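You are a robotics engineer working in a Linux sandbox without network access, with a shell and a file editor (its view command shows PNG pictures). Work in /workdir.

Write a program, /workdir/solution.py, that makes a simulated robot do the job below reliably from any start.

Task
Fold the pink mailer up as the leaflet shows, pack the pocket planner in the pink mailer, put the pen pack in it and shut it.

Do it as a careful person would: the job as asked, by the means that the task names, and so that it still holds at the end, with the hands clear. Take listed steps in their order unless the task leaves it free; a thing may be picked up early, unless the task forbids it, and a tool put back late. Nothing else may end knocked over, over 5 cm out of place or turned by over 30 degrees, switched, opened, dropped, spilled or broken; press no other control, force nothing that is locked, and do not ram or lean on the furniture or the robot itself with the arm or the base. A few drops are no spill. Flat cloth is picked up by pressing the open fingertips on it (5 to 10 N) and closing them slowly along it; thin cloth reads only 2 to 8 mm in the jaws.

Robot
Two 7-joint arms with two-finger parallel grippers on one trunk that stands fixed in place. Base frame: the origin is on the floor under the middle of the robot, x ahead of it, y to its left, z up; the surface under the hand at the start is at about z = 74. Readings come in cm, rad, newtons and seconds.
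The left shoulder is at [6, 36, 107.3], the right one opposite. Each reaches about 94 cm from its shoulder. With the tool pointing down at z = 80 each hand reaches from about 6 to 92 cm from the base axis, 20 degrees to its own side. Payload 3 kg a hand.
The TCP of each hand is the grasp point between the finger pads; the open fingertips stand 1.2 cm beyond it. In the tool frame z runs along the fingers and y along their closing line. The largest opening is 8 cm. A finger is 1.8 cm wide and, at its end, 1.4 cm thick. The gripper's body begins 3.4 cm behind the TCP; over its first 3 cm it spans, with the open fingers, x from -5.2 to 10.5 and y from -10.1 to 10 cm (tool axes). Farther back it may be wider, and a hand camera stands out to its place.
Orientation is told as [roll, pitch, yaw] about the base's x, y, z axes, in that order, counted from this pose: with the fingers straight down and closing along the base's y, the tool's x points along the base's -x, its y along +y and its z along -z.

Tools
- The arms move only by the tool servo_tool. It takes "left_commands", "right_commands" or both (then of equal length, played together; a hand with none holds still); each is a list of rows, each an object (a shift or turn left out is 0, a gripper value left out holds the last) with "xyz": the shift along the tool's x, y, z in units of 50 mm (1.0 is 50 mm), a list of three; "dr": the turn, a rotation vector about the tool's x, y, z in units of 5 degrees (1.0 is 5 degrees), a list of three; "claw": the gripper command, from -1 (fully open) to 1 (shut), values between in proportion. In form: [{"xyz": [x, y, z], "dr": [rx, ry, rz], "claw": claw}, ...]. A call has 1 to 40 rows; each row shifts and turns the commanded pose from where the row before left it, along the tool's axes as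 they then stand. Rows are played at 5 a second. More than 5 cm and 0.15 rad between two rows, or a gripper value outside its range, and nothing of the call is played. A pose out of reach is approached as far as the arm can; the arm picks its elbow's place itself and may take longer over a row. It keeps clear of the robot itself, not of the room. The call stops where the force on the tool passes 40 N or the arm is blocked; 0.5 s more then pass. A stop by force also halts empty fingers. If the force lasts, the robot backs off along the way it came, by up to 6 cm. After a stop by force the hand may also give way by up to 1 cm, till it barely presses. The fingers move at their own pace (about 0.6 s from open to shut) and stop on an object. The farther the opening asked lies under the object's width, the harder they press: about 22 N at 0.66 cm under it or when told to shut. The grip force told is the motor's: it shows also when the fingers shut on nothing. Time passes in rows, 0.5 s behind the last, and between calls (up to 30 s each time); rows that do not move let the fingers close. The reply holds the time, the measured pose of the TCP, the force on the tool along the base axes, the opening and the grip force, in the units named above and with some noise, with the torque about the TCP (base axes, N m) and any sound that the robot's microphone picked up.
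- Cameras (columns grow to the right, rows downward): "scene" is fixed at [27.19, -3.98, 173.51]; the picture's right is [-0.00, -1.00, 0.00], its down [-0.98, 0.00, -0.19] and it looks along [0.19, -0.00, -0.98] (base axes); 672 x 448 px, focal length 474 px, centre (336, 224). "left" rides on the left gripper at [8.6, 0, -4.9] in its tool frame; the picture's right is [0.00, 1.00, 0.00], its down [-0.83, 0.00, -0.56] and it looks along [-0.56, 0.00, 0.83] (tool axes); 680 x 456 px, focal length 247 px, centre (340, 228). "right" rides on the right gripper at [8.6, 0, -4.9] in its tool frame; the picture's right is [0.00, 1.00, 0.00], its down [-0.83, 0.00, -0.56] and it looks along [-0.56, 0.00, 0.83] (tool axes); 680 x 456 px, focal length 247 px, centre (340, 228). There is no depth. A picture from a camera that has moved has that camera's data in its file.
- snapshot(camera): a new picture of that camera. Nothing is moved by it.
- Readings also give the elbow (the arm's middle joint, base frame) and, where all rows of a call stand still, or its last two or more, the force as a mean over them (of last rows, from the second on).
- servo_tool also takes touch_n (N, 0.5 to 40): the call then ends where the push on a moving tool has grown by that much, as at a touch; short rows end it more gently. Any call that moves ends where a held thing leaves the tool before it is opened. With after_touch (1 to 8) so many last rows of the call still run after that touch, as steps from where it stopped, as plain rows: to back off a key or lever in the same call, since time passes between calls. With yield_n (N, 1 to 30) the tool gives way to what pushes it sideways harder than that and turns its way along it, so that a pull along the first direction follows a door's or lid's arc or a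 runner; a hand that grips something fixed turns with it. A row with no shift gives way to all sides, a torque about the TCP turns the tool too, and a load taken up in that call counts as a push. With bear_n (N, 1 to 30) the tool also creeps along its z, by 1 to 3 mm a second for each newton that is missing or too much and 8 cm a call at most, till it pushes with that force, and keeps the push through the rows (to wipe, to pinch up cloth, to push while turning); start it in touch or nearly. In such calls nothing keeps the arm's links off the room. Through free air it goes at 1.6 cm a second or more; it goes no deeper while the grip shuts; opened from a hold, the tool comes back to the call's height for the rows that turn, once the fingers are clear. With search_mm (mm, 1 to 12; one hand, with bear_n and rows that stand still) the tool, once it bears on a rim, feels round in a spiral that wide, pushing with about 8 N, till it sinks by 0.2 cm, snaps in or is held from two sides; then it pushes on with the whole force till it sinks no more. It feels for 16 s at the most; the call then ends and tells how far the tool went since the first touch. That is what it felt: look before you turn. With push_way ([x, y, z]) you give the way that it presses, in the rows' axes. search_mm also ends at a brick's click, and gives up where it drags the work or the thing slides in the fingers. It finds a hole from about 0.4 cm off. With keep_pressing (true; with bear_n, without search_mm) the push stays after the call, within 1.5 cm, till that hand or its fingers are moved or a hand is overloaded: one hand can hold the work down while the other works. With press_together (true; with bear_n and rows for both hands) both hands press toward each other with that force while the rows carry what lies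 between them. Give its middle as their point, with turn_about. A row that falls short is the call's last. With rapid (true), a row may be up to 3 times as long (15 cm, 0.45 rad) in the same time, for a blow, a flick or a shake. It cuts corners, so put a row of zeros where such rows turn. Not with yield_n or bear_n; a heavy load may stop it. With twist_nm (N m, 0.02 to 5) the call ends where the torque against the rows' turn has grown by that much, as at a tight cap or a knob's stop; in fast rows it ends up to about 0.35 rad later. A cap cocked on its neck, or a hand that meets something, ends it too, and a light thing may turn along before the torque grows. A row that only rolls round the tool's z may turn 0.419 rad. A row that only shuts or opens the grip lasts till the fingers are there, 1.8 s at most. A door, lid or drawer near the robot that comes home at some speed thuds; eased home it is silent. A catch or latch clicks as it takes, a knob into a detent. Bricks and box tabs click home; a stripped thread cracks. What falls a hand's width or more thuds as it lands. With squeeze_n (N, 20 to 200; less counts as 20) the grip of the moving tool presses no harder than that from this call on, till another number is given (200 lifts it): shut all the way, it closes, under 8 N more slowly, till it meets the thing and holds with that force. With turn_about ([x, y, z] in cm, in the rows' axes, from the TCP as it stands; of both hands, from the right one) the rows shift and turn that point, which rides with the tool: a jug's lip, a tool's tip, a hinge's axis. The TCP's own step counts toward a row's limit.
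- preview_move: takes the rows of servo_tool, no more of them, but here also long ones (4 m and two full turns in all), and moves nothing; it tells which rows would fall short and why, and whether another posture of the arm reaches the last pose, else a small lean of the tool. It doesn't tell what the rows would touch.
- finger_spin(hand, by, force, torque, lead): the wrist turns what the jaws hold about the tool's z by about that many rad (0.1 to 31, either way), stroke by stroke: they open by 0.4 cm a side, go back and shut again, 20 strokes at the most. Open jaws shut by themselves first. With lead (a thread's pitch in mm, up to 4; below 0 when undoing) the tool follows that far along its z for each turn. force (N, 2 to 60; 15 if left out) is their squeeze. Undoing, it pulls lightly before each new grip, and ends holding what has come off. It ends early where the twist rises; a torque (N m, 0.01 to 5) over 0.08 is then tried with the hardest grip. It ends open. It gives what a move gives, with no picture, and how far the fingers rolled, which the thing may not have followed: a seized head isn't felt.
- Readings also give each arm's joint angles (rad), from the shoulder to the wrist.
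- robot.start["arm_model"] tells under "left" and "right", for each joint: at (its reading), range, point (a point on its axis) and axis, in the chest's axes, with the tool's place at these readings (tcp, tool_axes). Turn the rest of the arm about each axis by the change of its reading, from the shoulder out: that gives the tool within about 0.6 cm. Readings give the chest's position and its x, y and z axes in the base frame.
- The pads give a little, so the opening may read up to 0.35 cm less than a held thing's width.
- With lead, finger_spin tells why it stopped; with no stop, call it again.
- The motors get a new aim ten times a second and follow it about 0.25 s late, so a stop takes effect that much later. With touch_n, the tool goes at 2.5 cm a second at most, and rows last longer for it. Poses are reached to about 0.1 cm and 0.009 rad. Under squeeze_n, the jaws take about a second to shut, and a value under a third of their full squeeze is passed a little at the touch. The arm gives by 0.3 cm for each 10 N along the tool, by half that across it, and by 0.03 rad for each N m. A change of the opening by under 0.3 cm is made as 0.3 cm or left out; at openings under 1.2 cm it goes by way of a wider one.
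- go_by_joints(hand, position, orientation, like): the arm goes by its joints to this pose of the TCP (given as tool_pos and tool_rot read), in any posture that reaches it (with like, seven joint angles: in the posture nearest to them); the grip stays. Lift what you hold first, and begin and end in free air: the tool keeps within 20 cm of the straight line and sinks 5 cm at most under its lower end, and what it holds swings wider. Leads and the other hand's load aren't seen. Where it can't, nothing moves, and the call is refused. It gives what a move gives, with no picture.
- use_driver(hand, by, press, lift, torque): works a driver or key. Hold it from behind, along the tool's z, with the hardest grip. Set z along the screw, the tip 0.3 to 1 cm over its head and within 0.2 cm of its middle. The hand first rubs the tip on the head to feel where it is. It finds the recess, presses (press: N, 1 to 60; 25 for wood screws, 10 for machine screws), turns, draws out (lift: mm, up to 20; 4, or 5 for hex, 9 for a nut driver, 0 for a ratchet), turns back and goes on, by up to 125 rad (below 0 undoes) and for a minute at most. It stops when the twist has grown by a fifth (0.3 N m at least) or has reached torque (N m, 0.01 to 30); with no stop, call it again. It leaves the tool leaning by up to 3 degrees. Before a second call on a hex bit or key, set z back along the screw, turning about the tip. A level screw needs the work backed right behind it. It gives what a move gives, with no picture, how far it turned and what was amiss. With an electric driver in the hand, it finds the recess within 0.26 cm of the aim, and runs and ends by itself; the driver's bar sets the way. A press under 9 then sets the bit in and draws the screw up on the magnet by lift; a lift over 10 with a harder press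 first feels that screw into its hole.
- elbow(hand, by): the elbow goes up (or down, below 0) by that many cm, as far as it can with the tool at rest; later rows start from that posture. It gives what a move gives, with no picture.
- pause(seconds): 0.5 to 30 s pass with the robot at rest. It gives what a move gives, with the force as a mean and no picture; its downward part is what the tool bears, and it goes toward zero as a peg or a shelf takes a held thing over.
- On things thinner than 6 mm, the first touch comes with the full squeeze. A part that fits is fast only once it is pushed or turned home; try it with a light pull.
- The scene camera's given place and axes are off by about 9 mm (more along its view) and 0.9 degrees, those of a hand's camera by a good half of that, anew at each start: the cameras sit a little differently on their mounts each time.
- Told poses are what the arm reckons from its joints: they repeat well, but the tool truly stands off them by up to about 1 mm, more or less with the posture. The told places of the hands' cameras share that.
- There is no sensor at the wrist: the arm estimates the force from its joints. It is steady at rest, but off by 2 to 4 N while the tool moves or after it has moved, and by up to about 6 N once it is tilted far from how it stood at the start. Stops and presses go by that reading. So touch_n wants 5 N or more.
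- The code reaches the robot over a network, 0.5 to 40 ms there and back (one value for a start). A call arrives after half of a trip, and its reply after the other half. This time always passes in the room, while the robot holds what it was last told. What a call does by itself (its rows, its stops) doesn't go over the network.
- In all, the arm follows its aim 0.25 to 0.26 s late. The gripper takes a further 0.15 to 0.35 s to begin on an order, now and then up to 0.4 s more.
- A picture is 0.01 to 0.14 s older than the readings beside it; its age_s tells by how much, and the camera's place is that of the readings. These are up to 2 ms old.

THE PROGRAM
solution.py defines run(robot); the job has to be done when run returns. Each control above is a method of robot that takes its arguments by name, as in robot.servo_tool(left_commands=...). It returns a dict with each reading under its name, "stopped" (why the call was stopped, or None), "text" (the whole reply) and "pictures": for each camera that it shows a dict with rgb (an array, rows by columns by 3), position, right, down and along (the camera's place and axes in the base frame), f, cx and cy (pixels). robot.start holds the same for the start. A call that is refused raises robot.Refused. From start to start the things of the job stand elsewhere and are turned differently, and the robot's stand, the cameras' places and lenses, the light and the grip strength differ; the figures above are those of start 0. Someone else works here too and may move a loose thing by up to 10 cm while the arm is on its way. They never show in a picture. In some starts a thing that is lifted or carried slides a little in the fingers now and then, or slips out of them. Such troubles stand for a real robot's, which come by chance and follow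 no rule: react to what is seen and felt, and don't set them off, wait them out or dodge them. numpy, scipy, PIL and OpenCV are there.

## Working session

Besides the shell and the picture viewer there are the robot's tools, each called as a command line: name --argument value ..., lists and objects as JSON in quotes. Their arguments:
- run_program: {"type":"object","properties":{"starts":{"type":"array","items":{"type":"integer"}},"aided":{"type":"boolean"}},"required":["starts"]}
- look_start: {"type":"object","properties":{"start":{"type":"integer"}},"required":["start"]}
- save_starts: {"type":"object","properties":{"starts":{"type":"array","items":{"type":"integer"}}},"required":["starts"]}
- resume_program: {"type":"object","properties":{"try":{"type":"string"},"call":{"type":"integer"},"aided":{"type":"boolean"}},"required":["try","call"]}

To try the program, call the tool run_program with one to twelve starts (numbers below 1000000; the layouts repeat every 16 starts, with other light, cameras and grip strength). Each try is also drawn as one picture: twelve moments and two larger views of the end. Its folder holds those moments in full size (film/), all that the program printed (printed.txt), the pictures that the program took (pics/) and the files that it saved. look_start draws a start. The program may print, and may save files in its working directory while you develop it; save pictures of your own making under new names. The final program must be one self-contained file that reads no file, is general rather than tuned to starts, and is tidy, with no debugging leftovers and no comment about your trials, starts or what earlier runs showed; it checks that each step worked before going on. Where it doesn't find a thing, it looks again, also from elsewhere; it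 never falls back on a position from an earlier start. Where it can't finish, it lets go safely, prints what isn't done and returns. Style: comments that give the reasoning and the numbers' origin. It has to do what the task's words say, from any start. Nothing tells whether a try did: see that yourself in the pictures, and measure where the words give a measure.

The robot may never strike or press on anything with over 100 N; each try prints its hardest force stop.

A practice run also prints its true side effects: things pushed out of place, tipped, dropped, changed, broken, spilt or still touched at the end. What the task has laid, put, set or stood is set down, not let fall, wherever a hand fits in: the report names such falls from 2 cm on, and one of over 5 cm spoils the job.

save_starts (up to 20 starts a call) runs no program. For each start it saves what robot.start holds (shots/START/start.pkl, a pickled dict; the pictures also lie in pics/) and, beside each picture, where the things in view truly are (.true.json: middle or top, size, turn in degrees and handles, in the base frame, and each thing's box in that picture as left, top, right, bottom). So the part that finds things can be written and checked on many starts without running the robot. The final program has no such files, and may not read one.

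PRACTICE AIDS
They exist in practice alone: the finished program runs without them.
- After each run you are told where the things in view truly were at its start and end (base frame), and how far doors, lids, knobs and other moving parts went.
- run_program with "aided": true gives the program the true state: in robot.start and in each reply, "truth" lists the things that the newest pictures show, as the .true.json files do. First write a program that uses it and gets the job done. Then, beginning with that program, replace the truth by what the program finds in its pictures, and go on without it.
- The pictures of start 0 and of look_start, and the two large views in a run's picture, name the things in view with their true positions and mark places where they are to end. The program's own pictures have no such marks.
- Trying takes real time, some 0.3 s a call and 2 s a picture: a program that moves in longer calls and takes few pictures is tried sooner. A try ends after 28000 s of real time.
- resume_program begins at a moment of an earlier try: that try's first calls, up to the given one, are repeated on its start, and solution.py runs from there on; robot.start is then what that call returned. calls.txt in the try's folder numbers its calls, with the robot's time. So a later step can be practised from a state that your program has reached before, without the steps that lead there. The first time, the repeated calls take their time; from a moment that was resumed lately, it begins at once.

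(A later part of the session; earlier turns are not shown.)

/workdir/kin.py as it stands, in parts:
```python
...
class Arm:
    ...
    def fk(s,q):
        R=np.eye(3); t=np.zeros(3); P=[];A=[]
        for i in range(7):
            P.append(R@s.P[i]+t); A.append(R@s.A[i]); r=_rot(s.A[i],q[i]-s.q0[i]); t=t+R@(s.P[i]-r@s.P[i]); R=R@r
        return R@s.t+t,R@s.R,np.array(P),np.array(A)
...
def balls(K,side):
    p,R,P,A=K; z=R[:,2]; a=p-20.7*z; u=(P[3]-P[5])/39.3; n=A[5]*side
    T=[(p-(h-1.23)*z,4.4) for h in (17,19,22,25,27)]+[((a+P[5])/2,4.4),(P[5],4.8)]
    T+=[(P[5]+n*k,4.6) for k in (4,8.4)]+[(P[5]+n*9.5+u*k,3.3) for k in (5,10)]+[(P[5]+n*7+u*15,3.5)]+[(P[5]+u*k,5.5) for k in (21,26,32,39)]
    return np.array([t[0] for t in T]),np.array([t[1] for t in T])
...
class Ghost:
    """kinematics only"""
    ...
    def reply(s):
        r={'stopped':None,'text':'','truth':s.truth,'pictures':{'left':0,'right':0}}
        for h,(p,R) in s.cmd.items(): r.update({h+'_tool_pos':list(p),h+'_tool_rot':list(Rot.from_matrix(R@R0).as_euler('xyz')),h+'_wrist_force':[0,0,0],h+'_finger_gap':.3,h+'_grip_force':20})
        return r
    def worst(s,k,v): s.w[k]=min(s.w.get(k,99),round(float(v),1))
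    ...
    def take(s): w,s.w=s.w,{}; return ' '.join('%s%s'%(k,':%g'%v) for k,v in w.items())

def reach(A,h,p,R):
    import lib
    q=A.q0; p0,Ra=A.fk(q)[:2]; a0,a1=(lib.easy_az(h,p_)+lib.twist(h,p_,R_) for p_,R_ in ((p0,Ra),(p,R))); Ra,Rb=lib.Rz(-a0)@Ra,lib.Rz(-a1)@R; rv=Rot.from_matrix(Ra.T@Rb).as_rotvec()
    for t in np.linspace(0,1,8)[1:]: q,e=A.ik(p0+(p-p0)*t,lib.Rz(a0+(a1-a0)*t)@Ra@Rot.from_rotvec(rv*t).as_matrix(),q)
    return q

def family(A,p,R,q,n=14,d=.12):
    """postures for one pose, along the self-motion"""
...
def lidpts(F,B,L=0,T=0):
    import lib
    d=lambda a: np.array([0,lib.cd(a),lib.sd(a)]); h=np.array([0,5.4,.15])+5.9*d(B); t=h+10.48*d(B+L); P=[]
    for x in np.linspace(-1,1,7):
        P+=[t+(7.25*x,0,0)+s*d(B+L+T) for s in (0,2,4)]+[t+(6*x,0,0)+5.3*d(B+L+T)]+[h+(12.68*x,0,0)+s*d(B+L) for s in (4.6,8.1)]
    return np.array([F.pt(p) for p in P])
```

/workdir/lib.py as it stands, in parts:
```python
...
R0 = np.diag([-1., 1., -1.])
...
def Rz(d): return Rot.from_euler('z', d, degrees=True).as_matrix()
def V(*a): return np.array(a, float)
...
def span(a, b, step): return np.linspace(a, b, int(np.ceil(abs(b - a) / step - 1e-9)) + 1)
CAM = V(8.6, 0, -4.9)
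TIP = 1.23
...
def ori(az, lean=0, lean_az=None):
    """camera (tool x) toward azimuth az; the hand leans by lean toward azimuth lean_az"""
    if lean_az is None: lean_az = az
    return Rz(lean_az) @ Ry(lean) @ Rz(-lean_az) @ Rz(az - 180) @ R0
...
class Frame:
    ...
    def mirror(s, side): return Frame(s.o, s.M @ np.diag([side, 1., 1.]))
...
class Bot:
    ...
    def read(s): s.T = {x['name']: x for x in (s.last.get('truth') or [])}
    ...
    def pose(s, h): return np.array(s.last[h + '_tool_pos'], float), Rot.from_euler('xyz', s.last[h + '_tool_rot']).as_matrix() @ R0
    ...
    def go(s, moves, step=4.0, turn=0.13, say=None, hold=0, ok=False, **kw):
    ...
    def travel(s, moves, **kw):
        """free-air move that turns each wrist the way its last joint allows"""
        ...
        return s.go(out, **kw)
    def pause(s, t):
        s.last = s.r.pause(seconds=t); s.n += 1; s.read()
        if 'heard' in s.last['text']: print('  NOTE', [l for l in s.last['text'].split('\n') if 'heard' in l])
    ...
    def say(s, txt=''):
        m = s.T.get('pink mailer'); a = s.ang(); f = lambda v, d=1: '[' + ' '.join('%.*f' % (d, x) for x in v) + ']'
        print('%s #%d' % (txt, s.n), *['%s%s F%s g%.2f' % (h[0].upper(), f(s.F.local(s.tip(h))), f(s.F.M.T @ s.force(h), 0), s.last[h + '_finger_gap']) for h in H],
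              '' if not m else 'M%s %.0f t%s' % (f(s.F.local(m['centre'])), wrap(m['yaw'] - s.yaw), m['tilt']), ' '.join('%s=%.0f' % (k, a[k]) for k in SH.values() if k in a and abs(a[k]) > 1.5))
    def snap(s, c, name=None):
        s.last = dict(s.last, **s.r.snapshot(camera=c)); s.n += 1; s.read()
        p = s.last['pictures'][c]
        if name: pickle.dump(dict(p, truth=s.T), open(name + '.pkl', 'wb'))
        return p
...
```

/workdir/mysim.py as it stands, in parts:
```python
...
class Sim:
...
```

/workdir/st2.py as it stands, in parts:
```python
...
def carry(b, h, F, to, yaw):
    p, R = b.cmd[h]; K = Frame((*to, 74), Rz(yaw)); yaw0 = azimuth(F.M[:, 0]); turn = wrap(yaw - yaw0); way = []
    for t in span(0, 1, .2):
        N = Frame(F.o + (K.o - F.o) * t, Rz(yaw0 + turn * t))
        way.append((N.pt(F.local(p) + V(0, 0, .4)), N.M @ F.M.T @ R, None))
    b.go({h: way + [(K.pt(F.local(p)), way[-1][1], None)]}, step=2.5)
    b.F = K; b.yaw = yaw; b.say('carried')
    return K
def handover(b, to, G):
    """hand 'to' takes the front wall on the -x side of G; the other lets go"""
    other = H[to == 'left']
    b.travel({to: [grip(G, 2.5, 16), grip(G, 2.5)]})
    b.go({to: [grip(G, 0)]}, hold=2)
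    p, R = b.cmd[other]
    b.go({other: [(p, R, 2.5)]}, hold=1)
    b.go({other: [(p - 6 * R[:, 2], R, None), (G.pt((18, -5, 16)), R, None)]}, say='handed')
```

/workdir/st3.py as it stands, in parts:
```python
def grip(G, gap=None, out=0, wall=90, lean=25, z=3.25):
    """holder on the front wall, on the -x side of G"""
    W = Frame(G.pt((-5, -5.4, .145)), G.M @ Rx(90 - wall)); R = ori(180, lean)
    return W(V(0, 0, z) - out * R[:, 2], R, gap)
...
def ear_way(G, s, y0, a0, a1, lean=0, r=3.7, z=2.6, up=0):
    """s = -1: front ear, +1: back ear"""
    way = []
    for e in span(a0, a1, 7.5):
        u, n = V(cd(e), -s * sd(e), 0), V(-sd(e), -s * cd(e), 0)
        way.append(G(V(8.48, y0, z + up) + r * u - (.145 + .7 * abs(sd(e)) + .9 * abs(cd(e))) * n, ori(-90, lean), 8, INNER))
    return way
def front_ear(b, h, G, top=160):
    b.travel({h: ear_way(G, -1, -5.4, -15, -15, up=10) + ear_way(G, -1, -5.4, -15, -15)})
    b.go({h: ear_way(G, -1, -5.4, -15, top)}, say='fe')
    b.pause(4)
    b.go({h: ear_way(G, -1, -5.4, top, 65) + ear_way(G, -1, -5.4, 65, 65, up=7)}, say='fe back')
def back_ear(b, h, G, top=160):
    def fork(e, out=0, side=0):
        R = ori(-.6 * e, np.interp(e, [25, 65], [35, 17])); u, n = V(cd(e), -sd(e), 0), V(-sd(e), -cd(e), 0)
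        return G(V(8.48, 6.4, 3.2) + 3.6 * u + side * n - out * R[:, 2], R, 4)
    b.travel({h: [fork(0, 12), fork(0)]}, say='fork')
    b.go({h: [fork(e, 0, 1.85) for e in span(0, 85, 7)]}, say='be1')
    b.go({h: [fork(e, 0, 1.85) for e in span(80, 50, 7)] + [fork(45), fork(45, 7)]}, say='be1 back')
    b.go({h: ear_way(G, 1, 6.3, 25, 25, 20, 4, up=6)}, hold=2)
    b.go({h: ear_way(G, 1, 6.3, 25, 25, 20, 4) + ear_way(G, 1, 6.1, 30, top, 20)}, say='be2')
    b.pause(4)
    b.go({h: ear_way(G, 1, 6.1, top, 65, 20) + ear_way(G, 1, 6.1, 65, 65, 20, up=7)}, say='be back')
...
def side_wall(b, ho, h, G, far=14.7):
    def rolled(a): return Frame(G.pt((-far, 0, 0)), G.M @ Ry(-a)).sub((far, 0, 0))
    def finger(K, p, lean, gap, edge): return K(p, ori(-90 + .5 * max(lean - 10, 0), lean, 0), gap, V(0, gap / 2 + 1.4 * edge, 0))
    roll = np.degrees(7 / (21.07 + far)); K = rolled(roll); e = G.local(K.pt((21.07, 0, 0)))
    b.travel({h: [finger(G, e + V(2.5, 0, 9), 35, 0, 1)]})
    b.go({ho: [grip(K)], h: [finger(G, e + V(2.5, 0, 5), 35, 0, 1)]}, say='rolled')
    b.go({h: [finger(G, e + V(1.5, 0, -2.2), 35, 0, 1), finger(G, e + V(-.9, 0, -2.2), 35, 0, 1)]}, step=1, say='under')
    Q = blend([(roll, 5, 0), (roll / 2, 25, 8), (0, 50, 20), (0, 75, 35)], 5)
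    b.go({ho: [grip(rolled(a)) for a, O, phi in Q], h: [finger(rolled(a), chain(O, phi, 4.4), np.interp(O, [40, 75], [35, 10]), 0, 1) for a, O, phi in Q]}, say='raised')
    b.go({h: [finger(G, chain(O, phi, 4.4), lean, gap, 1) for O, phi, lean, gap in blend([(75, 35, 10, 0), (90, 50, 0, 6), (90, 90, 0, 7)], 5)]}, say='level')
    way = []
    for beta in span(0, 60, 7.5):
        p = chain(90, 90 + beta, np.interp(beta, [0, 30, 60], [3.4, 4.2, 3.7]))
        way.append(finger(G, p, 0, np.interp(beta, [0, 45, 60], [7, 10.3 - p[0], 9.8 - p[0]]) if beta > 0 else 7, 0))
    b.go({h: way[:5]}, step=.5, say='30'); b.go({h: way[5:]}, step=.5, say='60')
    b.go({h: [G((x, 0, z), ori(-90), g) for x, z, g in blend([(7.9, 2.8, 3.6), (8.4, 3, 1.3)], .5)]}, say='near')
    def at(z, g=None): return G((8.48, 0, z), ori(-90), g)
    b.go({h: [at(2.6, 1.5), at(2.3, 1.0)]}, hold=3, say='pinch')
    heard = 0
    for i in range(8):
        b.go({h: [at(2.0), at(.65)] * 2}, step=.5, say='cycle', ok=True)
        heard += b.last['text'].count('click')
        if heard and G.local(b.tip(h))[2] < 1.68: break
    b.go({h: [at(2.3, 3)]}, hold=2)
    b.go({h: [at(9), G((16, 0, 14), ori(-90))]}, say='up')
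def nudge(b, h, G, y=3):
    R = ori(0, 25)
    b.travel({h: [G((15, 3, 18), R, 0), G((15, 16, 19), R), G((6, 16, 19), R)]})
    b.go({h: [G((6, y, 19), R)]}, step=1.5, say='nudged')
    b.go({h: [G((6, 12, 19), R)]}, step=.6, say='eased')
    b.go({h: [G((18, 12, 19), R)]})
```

```bash
cd /workdir; cat > g5.py <<'E'
import kin,sys
from scipy.spatial.distance import cdist
for f in ('lib','st1','st2','st3'): exec(open(f+'.py').read())
print(kin.Arm('left').lim.T)
def trial(x,y,yaw):
    g=kin.Ghost((x,y),yaw); F=Frame((x,y,74),Rz(yaw)); sg=1 if yaw>0 else -1
    p,R,_=grip(F.mirror(-sg)); g.cmd['left']=(p,R); g.q['left']=kin.reach(g.arm['left'],'left',p,R); g.start=g.reply()
    P=np.vstack([kin.lidpts(F,B) for B in (62,70,80,88)])
    cl=kin.clearance
    def c2(KL,KR):
        for n,K,s in (('Ll',KL,-1),('Rl',KR,1)):
            c,r=kin.balls(K,s); d=(cdist(c[5:],P)-r[5:,None]).min()
            if d<3: g.worst(n,d)
        return cl(KL,KR)
    kin.clearance=c2
    out=[]
    Bot.say=lambda s,t='': out.append(t+' '+g.take())
    b=Bot(g); b.F=F; b.yaw=yaw
    for s, ho, h in ((sg, 'right', 'left'), (-sg, 'left', 'right')):
        G = F.mirror(s); handover(b, ho, G); back_ear(b, h, G); front_ear(b, h, G)
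    for s, ho, h in ((sg, 'right', 'left'), (-sg, 'left', 'right')):
        G = F.mirror(s); handover(b, ho, G)
        side_wall(b, ho, h, G, 14.7 if s == sg else 8.97)
    kin.clearance=cl
    print(x,y,yaw); print(' | '.join(o for i,o in enumerate(out) if not (o.startswith('cycle') and out[i-1].startswith('cycle'))))
for a in eval(sys.argv[1]): trial(*a)
E
python3 g5.py "[(55,15,90),(55,15,-90)]"
```

```text
[[-2.86 -1.73 -2.86  0.55 -2.86 -0.58 -3.65]
 [ 2.86  1.73  2.86  3.04  2.86  3.12  2.08]]
55 15 90
handed Ll:1.8 a:5.4 h:5.4 Rl:0.4 | fork Rl:0.4 a:14.6 h:16 | be1 Rl:0.4 a:3.9 h:2.3 Ll:0.9 | be1 back Ll:1 Rl:0.4 a:4.2 h:3 | be2 Rl:0.4 a:5.2 h:3.6 Ll:0.6 | be back Ll:0.6 Rl:0.4 a:5.2 h:3.6 | fe Rl:0.4 a:7.1 h:3.1 Ll:-1.4 | fe back Ll:-1.4 Rl:0.4 a:7.1 h:3.1 | handed Rl:0.4 a:5.3 h:5.4 Ll:1.9 | fork Ll:1.9 a:12.8 h:16 | be1 Ll:1.9 a:6.2 h:2.3 Rl:1.7 | be1 back Ll:1.9 Rl:1.8 a:6.6 h:3 | be2 Ll:1.9 a:6.2 h:3.6 Rl:1.9 | be back Ll:1.9 Rl:1.9 a:6.2 h:3.6 | fe Ll:1.9 a:6.1 h:3.1 Rl:1 | fe back Ll:1.9 Rl:1 a:6.1 h:3.1 | handed Ll:1.9 a:4.5 h:5.4 Rl:0.4 | rolled Rl:0.4 a:19.6 h:20.1 l7:0 | under l7:0 a:25.6 h:20.5 | raised l7:0.1 a:6.9 h:6.6 Rl:0.4 | level Rl:0.4 a:5.4 h:2.4 Ll:2.9 | 30 Ll:0.7 Rl:0.4 a:5.2 h:1.7 | 60 Ll:-0.2 Rl:0.4 a:5.3 h:1.8 | near Ll:-0.3 Rl:0.4 a:5.7 h:1.7 | pinch Ll:-0.8 Rl:0.4 a:6.1 h:2 | cycle Ll:-2.3 Rl:0.4 a:6.2 h:2.1 | up Ll:-0.8 Rl:0.4 a:5.7 h:2 | handed Rl:0.4 a:4.5 h:5.4 Ll:1.9 | rolled Ll:1.9 a:16.6 h:20.1 | under a:24.8 h:20.8 r7:0.2 | raised a:4 h:6.6 Ll:1.9 | level Ll:1.9 a:3.7 h:2.4 | 30 Ll:1.9 a:3.1 h:1.7 Rl:1.2 | 60 Ll:1.9 Rl:0.2 a:3.2 h:1.8 | near Ll:1.9 Rl:-0 a:3.4 h:1.7 | pinch Ll:1.9 Rl:-0.4 a:3.9 h:2 | cycle Ll:1.9 Rl:-1.7 a:3.9 h:2.1 | up Ll:1.9 Rl:-0.4 a:3.8 h:2
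55 15 -90
handed a:4 h:5.4 | fork a:20.6 h:16 | be1 a:2.6 h:2.3 | be1 back a:3 h:3 | be2 a:1.3 h:3.6 | be back a:1.3 h:3.6 | fe a:-0.9 h:3.1 | fe back a:-0.9 h:3.1 | handed a:5.6 h:5.4 | fork a:10.6 h:16 | be1 a:2.6 h:2.3 | be1 back a:2.8 h:3 | be2 a:4.4 h:3.6 | be back a:4.4 h:3.6 | fe a:2.5 h:3.1 | fe back a:2.5 h:3.1 | handed a:2.1 h:5.4 | rolled a:15.9 h:20.1 | under a:20.8 h:20.5 | raised a:4.2 h:6.6 | level a:-1.6 h:2.4 | 30 a:-2.9 h:1.7 | 60 a:-3 h:1.8 | near a:-3.2 h:1.7 | pinch a:-3.5 h:2 | cycle a:-4.5 h:2.1 | up a:-3.5 h:2 | handed a:1.3 h:5.4 | rolled a:17 h:20.1 | under a:26.3 h:20.8 | raised a:4.9 h:6.6 | level a:-0 h:2.4 | 30 a:-1.2 h:1.7 | 60 a:-1 h:1.8 | near a:-0.6 h:1.7 | pinch a:-0.2 h:2 | cycle a:0 h:2.1 | up a:-0.5 h:2
```

```bash
cd /workdir; cat >> kin.py <<'E'

def top(A,p,R,q):
    fam=family(A,p,R,q,16,.1)
    return max(fam,key=lambda r:A.fk(r)[2][3][2])
def _elbow(s,hand,by):
    s.q[hand]=top(s.arm[hand],*s.cmd[hand],s.q[hand]); return s.reply()
Ghost.elbow=_elbow
E
cat >> mysim.py <<'E'
Sim.elbow=kin._elbow
E
cat > t8.py <<'E'
import kin, numpy as np
from scipy.spatial.distance import cdist
exec(open('lib.py').read()); exec(open('st3.py').read())
for x,yaw in ((48,90),(55,90),(64,90),(48,100),(55,100),(64,100),(55,110)):
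  F=Frame((x,15,74),Rz(yaw)); print(x,yaw)
  for h,s in (('left',1),('right',-1)):
    A=kin.Arm(h); G=F.mirror(s); o=[]
    for n,(p,R,_),Bs in (('hold',grip(F.mirror(-s)),(70,80,88)),('hold82',grip(F.mirror(-s),wall=82),(70,80,88)),('fe',ear_way(G,-1,-5.4,160,160)[0],(62,70,76)),('be',ear_way(G,1,6.1,160,160,20)[0],(70,80)),
        ('cyc',G((8.48,0,1.5),ori(-90)),(76,82,88)),('cyc8',G((8.48,0,1.5),ori(-90,8)),(76,82,88))):
        q=kin.top(A,p,R,kin.reach(A,h,p,R)); P=np.vstack([kin.lidpts(F,B) for B in Bs]); d=[]
        for r in kin.family(A,p,R,q,4,.16)[::2]:
            c,rr=kin.balls(A.fk(r),-s); d.append((cdist(c[5:],P)-rr[5:,None]).min())
        o.append('%s[%s]'%(n,' '.join('%.1f'%v for v in d)))
    print('  ',h,*o)
E
python3 t8.py
```

```text
48 90
   left hold[1.8 1.9 2.1 2.5 2.7] hold82[4.3 4.6 4.7 4.9 5.2] fe[1.1 -0.6 -0.1 1.3 1.6] be[1.6 1.5 1.7 2.1 2.3] cyc[0.2 -1.8 -2.2 -2.7 -3.0] cyc8[-1.0 -1.4 -1.9 -1.9 -2.1]
   right hold[1.3 0.4 1.5 1.6 1.8] hold82[3.1 2.9 3.9 4.4 4.6] fe[5.3 3.1 1.0 -0.6 -0.2] be[4.4 2.6 1.6 1.5 1.6] cyc[3.2 1.2 -0.9 -2.0 -2.2] cyc8[2.6 0.8 -1.0 -1.3 -1.7]
55 90
   left hold[1.5 1.9 1.9 2.1 2.3] hold82[4.0 4.6 4.6 4.8 5.0] fe[0.3 -0.7 0.3 1.6 1.6] be[1.6 1.6 1.8 2.2 2.3] cyc[-0.8 -2.0 -2.4 -2.8 -3.0] cyc8[-0.9 -1.3 -1.8 -1.9 -2.1]
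   right hold[1.8 0.5 0.9 1.5 1.6] hold82[3.2 2.8 3.5 4.3 4.4] fe[3.6 1.7 -0.1 -0.6 0.1] be[4.2 2.6 1.6 1.5 1.6] cyc[2.2 0.5 -1.5 -2.1 -2.4] cyc8[2.0 0.3 -1.2 -1.4 -1.8]
64 90
   left hold[0.7 1.6 1.9 1.9 2.0] hold82[3.2 4.3 4.6 4.6 4.7] fe[-0.1 -0.6 0.3 1.5 1.6] be[1.6 1.5 1.8 2.2 2.2] cyc[-1.3 -2.0 -2.4 -2.8 -3.0] cyc8[-1.3 -1.4 -1.9 -1.9 -2.1]
   right hold[1.9 0.8 0.4 1.1 1.5] hold82[3.3 2.8 2.9 3.5 4.0] fe[2.6 1.3 -0.2 -0.6 -0.1] be[3.2 2.1 1.5 1.5 1.6] cyc[1.0 -0.5 -1.9 -2.2 -2.4] cyc8[0.9 -0.4 -1.3 -1.4 -1.8]
48 100
   left hold[1.9 1.9 2.1 2.3 2.4] hold82[4.2 4.6 4.7 4.8 5.0] fe[2.4 0.3 -0.6 0.6 1.8] be[2.0 1.5 1.6 1.9 2.3] cyc[1.6 -0.5 -2.0 -2.5 -2.8] cyc8[-0.1 -1.3 -1.6 -1.8 -1.8]
   right hold[0.9 0.6 1.5 1.8 1.9] hold82[2.8 3.3 4.3 4.6 4.6] fe[2.8 1.0 -0.6 -0.2 0.8] be[3.3 1.9 1.4 1.6 1.9] cyc[1.5 -0.3 -2.0 -2.2 -2.6] cyc8[1.3 -0.5 -1.3 -1.6 -1.9]
55 100
   left hold[1.4 1.9 1.9 2.0 2.1] hold82[3.5 4.5 4.6 4.7 4.8] fe[2.2 0.2 -0.6 0.5 1.7] be[2.1 1.5 1.5 1.9 2.4] cyc[0.6 -1.5 -2.2 -2.6 -2.7] cyc8[0.1 -1.3 -1.4 -1.9 -1.8]
   right hold[0.9 0.5 1.5 1.7 1.9] hold82[3.0 2.9 3.8 4.4 4.6] fe[1.9 0.2 -0.7 -0.0 1.0] be[3.0 1.8 1.5 1.6 1.9] cyc[0.6 -1.1 -2.0 -2.2 -2.5] cyc8[0.5 -0.9 -1.2 -1.7 -1.8]
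64 100
   left hold[0.4 1.5 1.9 1.9 1.9] hold82[2.9 4.1 4.6 4.6 4.6] fe[1.3 -0.4 -0.3 0.7 1.8] be[2.1 1.5 1.5 1.9 2.4] cyc[0.2 -1.7 -2.3 -2.6 -2.7] cyc8[-0.5 -1.3 -1.6 -1.8 -1.8]
   right hold[1.0 0.4 0.9 1.5 1.6] hold82[2.9 2.8 3.1 3.7 4.1] fe[0.9 -0.2 -0.6 -0.1 0.7] be[2.3 1.6 1.5 1.6 1.8] cyc[-0.6 -1.8 -2.2 -2.4 -2.5] cyc8[-0.7 -1.3 -1.4 -1.8 -1.9]
55 110
   left hold[1.2 1.9 1.9 1.9 1.9] hold82[3.1 4.4 4.6 4.6 4.7] fe[3.8 1.5 -0.4 -0.2 0.9] be[2.7 1.6 1.5 1.7 2.1] cyc[2.8 0.6 -1.6 -2.3 -2.6] cyc8[1.4 -0.7 -1.2 -1.8 -1.9]
   right hold[0.5 0.8 1.5 1.9 1.9] hold82[2.8 3.3 4.3 4.6 4.6] fe[0.4 -0.6 -0.2 0.8 1.8] be[2.0 1.5 1.5 1.8 2.3] cyc[-0.9 -2.0 -2.2 -2.5 -2.8] cyc8[-0.8 -1.3 -1.5 -1.9 -1.9]
```

```bash
cd /workdir; cat > t8.py <<'E'
import kin, numpy as np
from scipy.spatial.distance import cdist
exec(open('lib.py').read()); exec(open('st3.py').read())
for x,yaw in ((48,90),(64,90),(55,90),(55,100)):
  F=Frame((x,15,74),Rz(yaw)); print(x,yaw)
  for h,s in (('left',1),('right',-1)):
    A=kin.Arm(h); G=F.mirror(s)
    for n,(p,R,_),Bs in (('hold',grip(F.mirror(-s)),(70,80,88)),('cyc',G((8.48,0,1.5),ori(-90)),(76,82,88))):
        q=kin.top(A,p,R,kin.reach(A,h,p,R)); P=np.vstack([kin.lidpts(F,B) for B in Bs]); d=[]
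        fam=[r for r in kin.family(A,p,R,q,12,.16) if r[0]*s<=q[0]*s]; fam=sorted(fam,key=lambda r:-A.fk(r)[2][3][2])[::2]
        for r in fam:
            K=A.fk(r); c,rr=kin.balls(K,-s); d.append('z%.0f:%.1f'%(K[2][3][2],(cdist(c[5:],P)-rr[5:,None]).min()))
        print('  ',h,n,*d, fam[min(4,len(fam)-1)] if x==55 and yaw==90 else '')
E
python3 t8.py
```

```text
48 90
   left hold z132:2.1 z132:1.9 z131:1.8 z129:0.8 z127:0.9 z122:2.6 z114:4.2 
   left cyc z134:-2.2 z133:-1.8 z132:0.2 z129:1.8 z123:2.7 z113:2.9 z101:2.4 
   right hold z126:1.5 z125:1.6 z123:1.8 z117:1.8 z107:1.6 z101:1.5 z101:1.5 
   right cyc z127:-0.9 z127:-2.0 z124:-2.2 z120:-2.6 z112:-2.6 z101:-2.5 z101:-2.5 
64 90
   left hold z125:1.9 z125:1.6 z122:0.7 z118:0.7 z112:1.7 z104:2.5 z101:2.6 
   left cyc z128:-2.4 z127:-2.0 z125:-1.3 z120:0.1 z113:0.7 z103:0.7 z101:0.7 
   right hold z117:0.4 z116:1.1 z113:1.5 z109:1.5 z104:1.4 z102:1.2 z102:1.2 
   right cyc z119:-1.9 z118:-2.2 z115:-2.4 z110:-2.6 z104:-2.5 z102:-2.5 z102:-2.5 
55 90
   left hold z130:1.9 z129:1.9 z128:1.5 z125:0.4 z120:1.6 z113:3.1 z102:3.8 [-0.86  1.01  0.97  2.14 -0.79  0.49 -1.  ]
   left cyc z131:-2.4 z131:-2.0 z130:-0.8 z127:0.8 z120:1.7 z110:2.0 z101:1.7 [-0.93  1.05  1.1   2.22 -1.37  0.9  -2.05]
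   right hold z123:0.9 z122:1.5 z120:1.6 z114:1.6 z106:1.5 z102:1.5 z102:1.5 [ 1.58  1.54 -1.35  1.64  2.    1.39 -1.72]
   right cyc z125:-1.5 z124:-2.1 z121:-2.4 z116:-2.6 z108:-2.6 z102:-2.6 z102:-2.6 [ 1.7   1.48 -1.29  1.69  1.51  1.28 -3.1 ]
55 100
   left hold z131:1.9 z130:1.9 z129:1.4 z127:0.5 z124:2.1 z118:4.4 z109:4.4 
   left cyc z132:-2.2 z132:-1.5 z130:0.6 z128:2.3 z121:3.5 z111:3.6 z101:3.4 
   right hold z121:1.5 z120:1.7 z117:1.9 z112:1.9 z104:1.7 z102:1.6 z102:1.6 
   right cyc z124:-2.0 z123:-2.2 z120:-2.5 z115:-2.8 z107:-2.7 z102:-2.7 z102:-2.7 
```

```bash
cd /workdir; python3 - <<'E'
s=open('lib.py').read()
s=s.replace("    def pause(s, t):","""    def wing_out(s, h):
        p, R = s.cmd[h]; q = s.last[h + '_joint angles']; e0 = s.last[h + '_elbow']; t0 = s.last['time_s']
        like = {'left': [-.9, 1.05, 1.05, 2.15, -1.1, .7], 'right': [-.2, 1.25, 1., 1.65, -1.1, .6]}[h] + [q[6]]
        s.last = s.r.go_by_joints(hand=h, position=list(p), orientation=list(Rot.from_matrix(R @ R0).as_euler('xyz')), like=like); s.n += 1; s.read()
        print('  elbow', h, e0, '->', s.last[h + '_elbow'], '%.1fs' % (s.last['time_s'] - t0), s.last['stopped'], '%.2f' % np.linalg.norm(s.pose(h)[0] - p))
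    def pause(s, t):""")
s=s.replace("""for h in H],
              ''""","""+ (' e%s' % f(s.last[h + '_elbow'][1:], 0) if ELB else '') for h in H],
              ''""")
s=s.replace("CAM = V(","ELB = True\nCAM = V(")
open('lib.py','w').write(s)
s=open('st3.py').read()
s=s.replace("""    b.go({h: [at(2.6, 1.5), at(2.3, 1.0)]}, hold=3, say='pinch')
""","""    b.go({h: [at(2.8, 1.0)]}, hold=2, ok=True)
    b.go({h: [at(2.3, 1.0)]}, hold=2, say='pinch', ok=True)
""")
s=s.replace("""    b.travel({h: [fork(0, 12), fork(0)]}, say='fork')
""","""    b.travel({h: [fork(0, 12)]}); b.wing_out(h)
    b.go({h: [fork(0)]}, say='fork')
""")
s=s.replace("""    b.travel({h: [finger(G, e + V(2.5, 0, 9), 35, 0, 1)]})
""","""    b.travel({h: [finger(G, e + V(2.5, 0, 9), 35, 0, 1)]}); b.wing_out(h)
""")
open('st3.py','w').write(s)
s=open('st2.py').read()
s=s.replace("""    b.travel({to: [grip(G, 2.5, 16), grip(G, 2.5)]})
    b.go({to: [grip(G, 0)]}, hold=2)
""","""    b.travel({to: [grip(G, 2.5, 16)]}); b.wing_out(to)
    b.go({to: [grip(G, 2.5)]})
    b.go({to: [grip(G, 0)]}, hold=2)
""")
open('st2.py','w').write(s)
E
cat > e25.py <<'E'
def main(b):
    F = b.F = Frame((55, 15, 74), Rz(90)); b.yaw = 90
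    F = carry(b, 'left', F, (55, 15), 97)
    for s, ho, h in ((1, 'right', 'left'), (-1, 'left', 'right')):
        G = F.mirror(s); handover(b, ho, G); back_ear(b, h, G); front_ear(b, h, G)
    for s, ho, h in ((1, 'right', 'left'), (-1, 'left', 'right')):
        G = F.mirror(s); handover(b, ho, G)
        if s == 1: nudge(b, h, G)
        side_wall(b, ho, h, G, 14.7 if s == 1 else 8.97)
    b.snap('right'); b.say('end')
E
cat lib.py st1.py st2.py st3.py e25.py > solution.py; grep -n "ELB" lib.py
```

```text
13:ELB = True
113:        print('%s #%d' % (txt, s.n), *['%s%s F%s g%.2f' % (h[0].upper(), f(s.F.local(s.tip(h))), f(s.F.M.T @ s.force(h), 0), s.last[h + '_finger_gap']) + (' e%s' % f(s.last[h + '_elbow'][1:], 0) if ELB else '') for h in H],
```

resume_program --try "044_start1" --call 48 --aided true

```text
start 1: the program ran to its end; ended at 315 s after 73 calls; force stops 1, the hardest at 40 N; side effects: order box front is still touched; order box right inner is still touched; picture: runs/054_start1/film.png
truly, at the start (base frame, cm): pink mailer middle [54.0, 7.7, 74.1], turned 6.0 degrees; pocket planner middle [54.4, -24.8, 75.2], turned -108.0 degrees; pink mailer inside top [54.0, 8.1, 74.3], turned 6.0 degrees; pen pack middle [63.6, -28.1, 75.2], turned -113.0 degrees; pink mailer back wall middle [53.1, 16.1, 74.1], turned to -0.0 degrees (shut 90.0, open 0.0); pink mailer lid middle [52.2, 24.2, 74.1], turned to -0.0 degrees (shut 90.0, open 0.0); pink mailer left back ear middle [42.3, 14.7, 74.1], turned to 0.0 degrees (shut 90.0, open 0.0); pink mailer right back ear middle [63.9, 17.1, 74.1], turned to 0.0 degrees (shut 90.0, open 0.0); pink mailer left lid wing middle [42.4, 23.2, 74.1], turned to 0.0 degrees (shut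 90.0, open 0.0); pink mailer right lid wing middle [62.0, 25.3, 74.1], turned to 0.0 degrees (shut 90.0, open 0.0); pink mailer left outer wall middle [42.3, 6.4, 74.1], turned to -0.0 degrees (shut 90.0, open 0.0); pink mailer tuck flap middle [51.3, 32.0, 74.1], turned to -0.0 degrees (shut 90.0, open 0.0); pink mailer right outer wall middle [65.8, 9.1, 74.1], turned to -0.0 degrees (shut 90.0, open 0.0); pink mailer left wall top middle [39.0, 6.1, 74.1], turned to 0.0 degrees (shut 90.0, open 0.0); pink mailer front wall middle [54.9, -0.5, 74.1], turned to 0.0 degrees (shut 90.0, open 0.0); pink mailer right wall top middle [69.0, 9.4, 74.1], turned to 0.0 degrees (shut 90.0, open 0.0)
truly, at the end (base frame, cm): pink mailer middle [54.8, 14.8, 74.2], turned 97.0 degrees; pocket planner middle [54.4, -24.8, 75.2], turned -108.0 degrees; pink mailer inside top [54.4, 14.8, 74.3], turned 97.0 degrees; pink mailer left front ear middle [58.9, 6.9, 77.1], turned to 91.3 degrees (shut 90.0, open 0.0); pink mailer front wall middle [60.2, 15.5, 77.1], turned to 88.9 degrees (shut 90.0, open 0.0); pink mailer right front ear middle [56.8, 23.7, 77.0], turned to 89.5 degrees (shut 90.0, open 0.0); pink mailer right inner wall middle [53.7, 24.0, 80.1], turned to 79.2 degrees (shut 90.0, open 0.0); pink mailer right outer wall middle [53.5, 25.3, 76.6], turned to 55.9 degrees (shut 90.0, open 0.0); pink mailer left outer wall middle [56.3, 3.1, 74.2], turned to 0.4 degrees (shut 90.0, open 0.0); pink mailer left back ear middle [52.2, 6.1, 77.4], turned to 93.7 degrees (shut 90.0, open 0.0); pink mailer right back ear middle [50.2, 22.5, 77.4], turned to 99.0 degrees (shut 90.0, open 0.0); pink mailer left wall top middle [56.7, -0.1, 74.3], turned to 0.4 degrees (shut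 90.0, open 0.0); pink mailer back wall middle [48.9, 14.1, 77.1], turned to 78.3 degrees (shut 90.0, open 0.0); pink mailer right lid wing middle [45.9, 23.7, 85.1], turned to -1.2 degrees (shut 90.0, open 0.0); pink mailer left inner wall middle [57.1, -3.3, 74.4], turned to 0.2 degrees (shut 90.0, open 0.0); pink mailer lid middle [47.2, 13.9, 85.1], turned to -0.1 degrees (shut 90.0, open 0.0)
truly, parts that move: pink mailer back wall turns from 90 (shut) to 0 (open) degrees: -0 at the start, -0 to 90.3 on the way, 78.3 at the end; pink mailer lid turns from 90 (shut) to 0 (open) degrees: -0 at the start, -1.4 to 11.8 on the way, -0.1 at the end; pink mailer left back ear turns from 90 (shut) to 0 (open) degrees: 0 at the start, 0 to 162.7 on the way, 93.7 at the end; pink mailer right back ear turns from 90 (shut) to 0 (open) degrees: 0 at the start, 0 to 154.8 on the way, 99 at the end; pink mailer left lid wing turns from 90 (shut) to 0 (open) degrees: 0 at the start, -17.2 to 0.6 on the way, -4 at the end; pink mailer right lid wing turns from 90 (shut) to 0 (open) degrees: 0 at the start, -1.5 to 0.3 on the way, -1.2 at the end; pink mailer left outer wall turns from 90 (shut) to 0 (open) degrees: -0 at the start, -0 to 10.9 on the way, 0.4 at the end; pink mailer tuck flap turns from 90 (shut) to 0 (open) degrees: -0 at the start, -0 to 8.8 on the way, 1.5 at the end
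 lf=91 rf=93 lb=94 rb=89 rO=88 rT=59 rI=90
near #58 L[8.2 -0.0 3.1] F[-5 -0 0] g1.62 e[49 127] R[-4.9 -5.4 3.4] F[4 0 -0] g0.27 e[-36 110] M[0.1 0.1 0.3] 0 t1 F=88 B=77 lf=91 rf=90 lb=94 rb=89 rO=90 rT=54 rI=113
pinch #60 L[8.3 -0.1 2.6] F[-1 -1 9] g1.18 e[49 127] R[-5.0 -5.3 3.2] F[2 0 -3] g0.27 e[-36 110] M[0.0 0.1 0.2] 0 t0 F=89 B=79 lf=91 rf=90 lb=94 rb=90 rO=90 rT=54 rI=121
cycle #61 L[8.3 -0.1 2.0] F[0 3 34] g1.18 e[49 126] R[-5.0 -5.3 3.3] F[4 -0 -3] g0.27 e[-36 110] M[0.0 0.1 0.2] 0 t0 F=89 B=80 lf=91 rf=90 lb=94 rb=90 rO=90 rT=55 rI=121
  NOTE 62 STOP stopped in row 12 (left hand): the held thing left the tool; the commanded pose is now the measured 
cycle #62 L[8.3 -0.1 1.9] F[-2 0 2] g0.88 e[49 126] R[-5.0 -5.4 3.3] F[1 1 -2] g0.27 e[-36 110] M[-0.1 0.1 0.2] 0 t0 F=89 B=81 lf=91 rf=90 lb=94 rb=90 rO=90 rT=62 rI=118
cycle #63 L[8.4 -0.1 1.9] F[3 6 36] g0.88 e[49 126] R[-5.0 -5.3 3.3] F[2 -0 -4] g0.27 e[-36 110] M[-0.1 0.1 0.2] 0 t0 F=89 B=81 lf=91 rf=90 lb=94 rb=90 rO=90 rT=62 rI=118
cycle #64 L[8.4 -0.1 1.9] F[2 6 34] g0.88 e[49 126] R[-5.0 -5.3 3.3] F[3 -1 -4] g0.27 e[-36 110] M[-0.1 0.1 0.2] 0 t0 F=89 B=81 lf=91 rf=90 lb=94 rb=90 rO=90 rT=62 rI=117
cycle #65 L[8.4 -0.0 1.9] F[3 6 36] g0.88 e[49 126] R[-5.0 -5.3 3.3] F[2 1 -4] g0.27 e[-36 110] M[-0.1 0.2 0.2] 0 t0 F=89 B=81 lf=91 rf=90 lb=94 rb=90 rO=90 rT=63 rI=117
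cycle #66 L[8.4 -0.0 1.9] F[2 7 35] g0.88 e[49 126] R[-5.0 -5.3 3.3] F[3 0 -4] g0.27 e[-36 110] M[-0.1 0.2 0.2] 0 t0 F=89 B=82 lf=91 rf=90 lb=94 rb=90 rO=90 rT=64 rI=116
cycle #67 L[8.4 -0.0 1.9] F[3 7 35] g0.90 e[49 126] R[-5.0 -5.3 3.3] F[2 1 -4] g0.27 e[-36 110] M[-0.1 0.2 0.2] 0 t0 F=89 B=82 lf=91 rf=90 lb=94 rb=90 rO=90 rT=64 rI=116
cycle #68 L[8.4 -0.1 1.9] F[2 6 37] g0.90 e[49 126] R[-5.0 -5.3 3.3] F[2 1 -3] g0.27 e[-36 110] M[-0.1 0.2 0.2] 0 t0 F=89 B=82 lf=91 rf=90 lb=94 rb=90 rO=90 rT=65 rI=115
up #70 L[16.0 -0.1 14.0] F[-0 0 -2] g3.00 e[52 133] R[-5.0 -5.4 3.3] F[0 -1 -0] g0.27 e[-36 110] M[0.0 0.1 0.3] 0 t1 F=89 B=79 lf=91 rf=90 lb=94 rb=87 rO=52 rT=35 rI=70
  elbow left [19.71, 50.88, 133.01] -> [19.81, 57.89, 127.21] 1.3s None 0.08
  NOTE 73 STOP stopped in row 4 (left hand): the force on the tool passed its limit at 40 N (the readings are from 
FAIL #73 L[6.4 -5.5 7.0] F[0 1 -1] g2.50 e[55 123] R[-5.0 -5.3 3.2] F[1 -0 -0] g0.27 e[-36 110] M[-0.2 0.2 0.2] 0 t0 F=89 B=78 lf=91 rf=90 lb=94 rb=99 rO=56 rT=38 rI=79
[[-0.974, 0.927, 1.042, 2.227, -0.759, 0.475, -0.906], [-0.216, 1.353, 1.075, 1.564, -1.023, 0.728, -0.644]]
```

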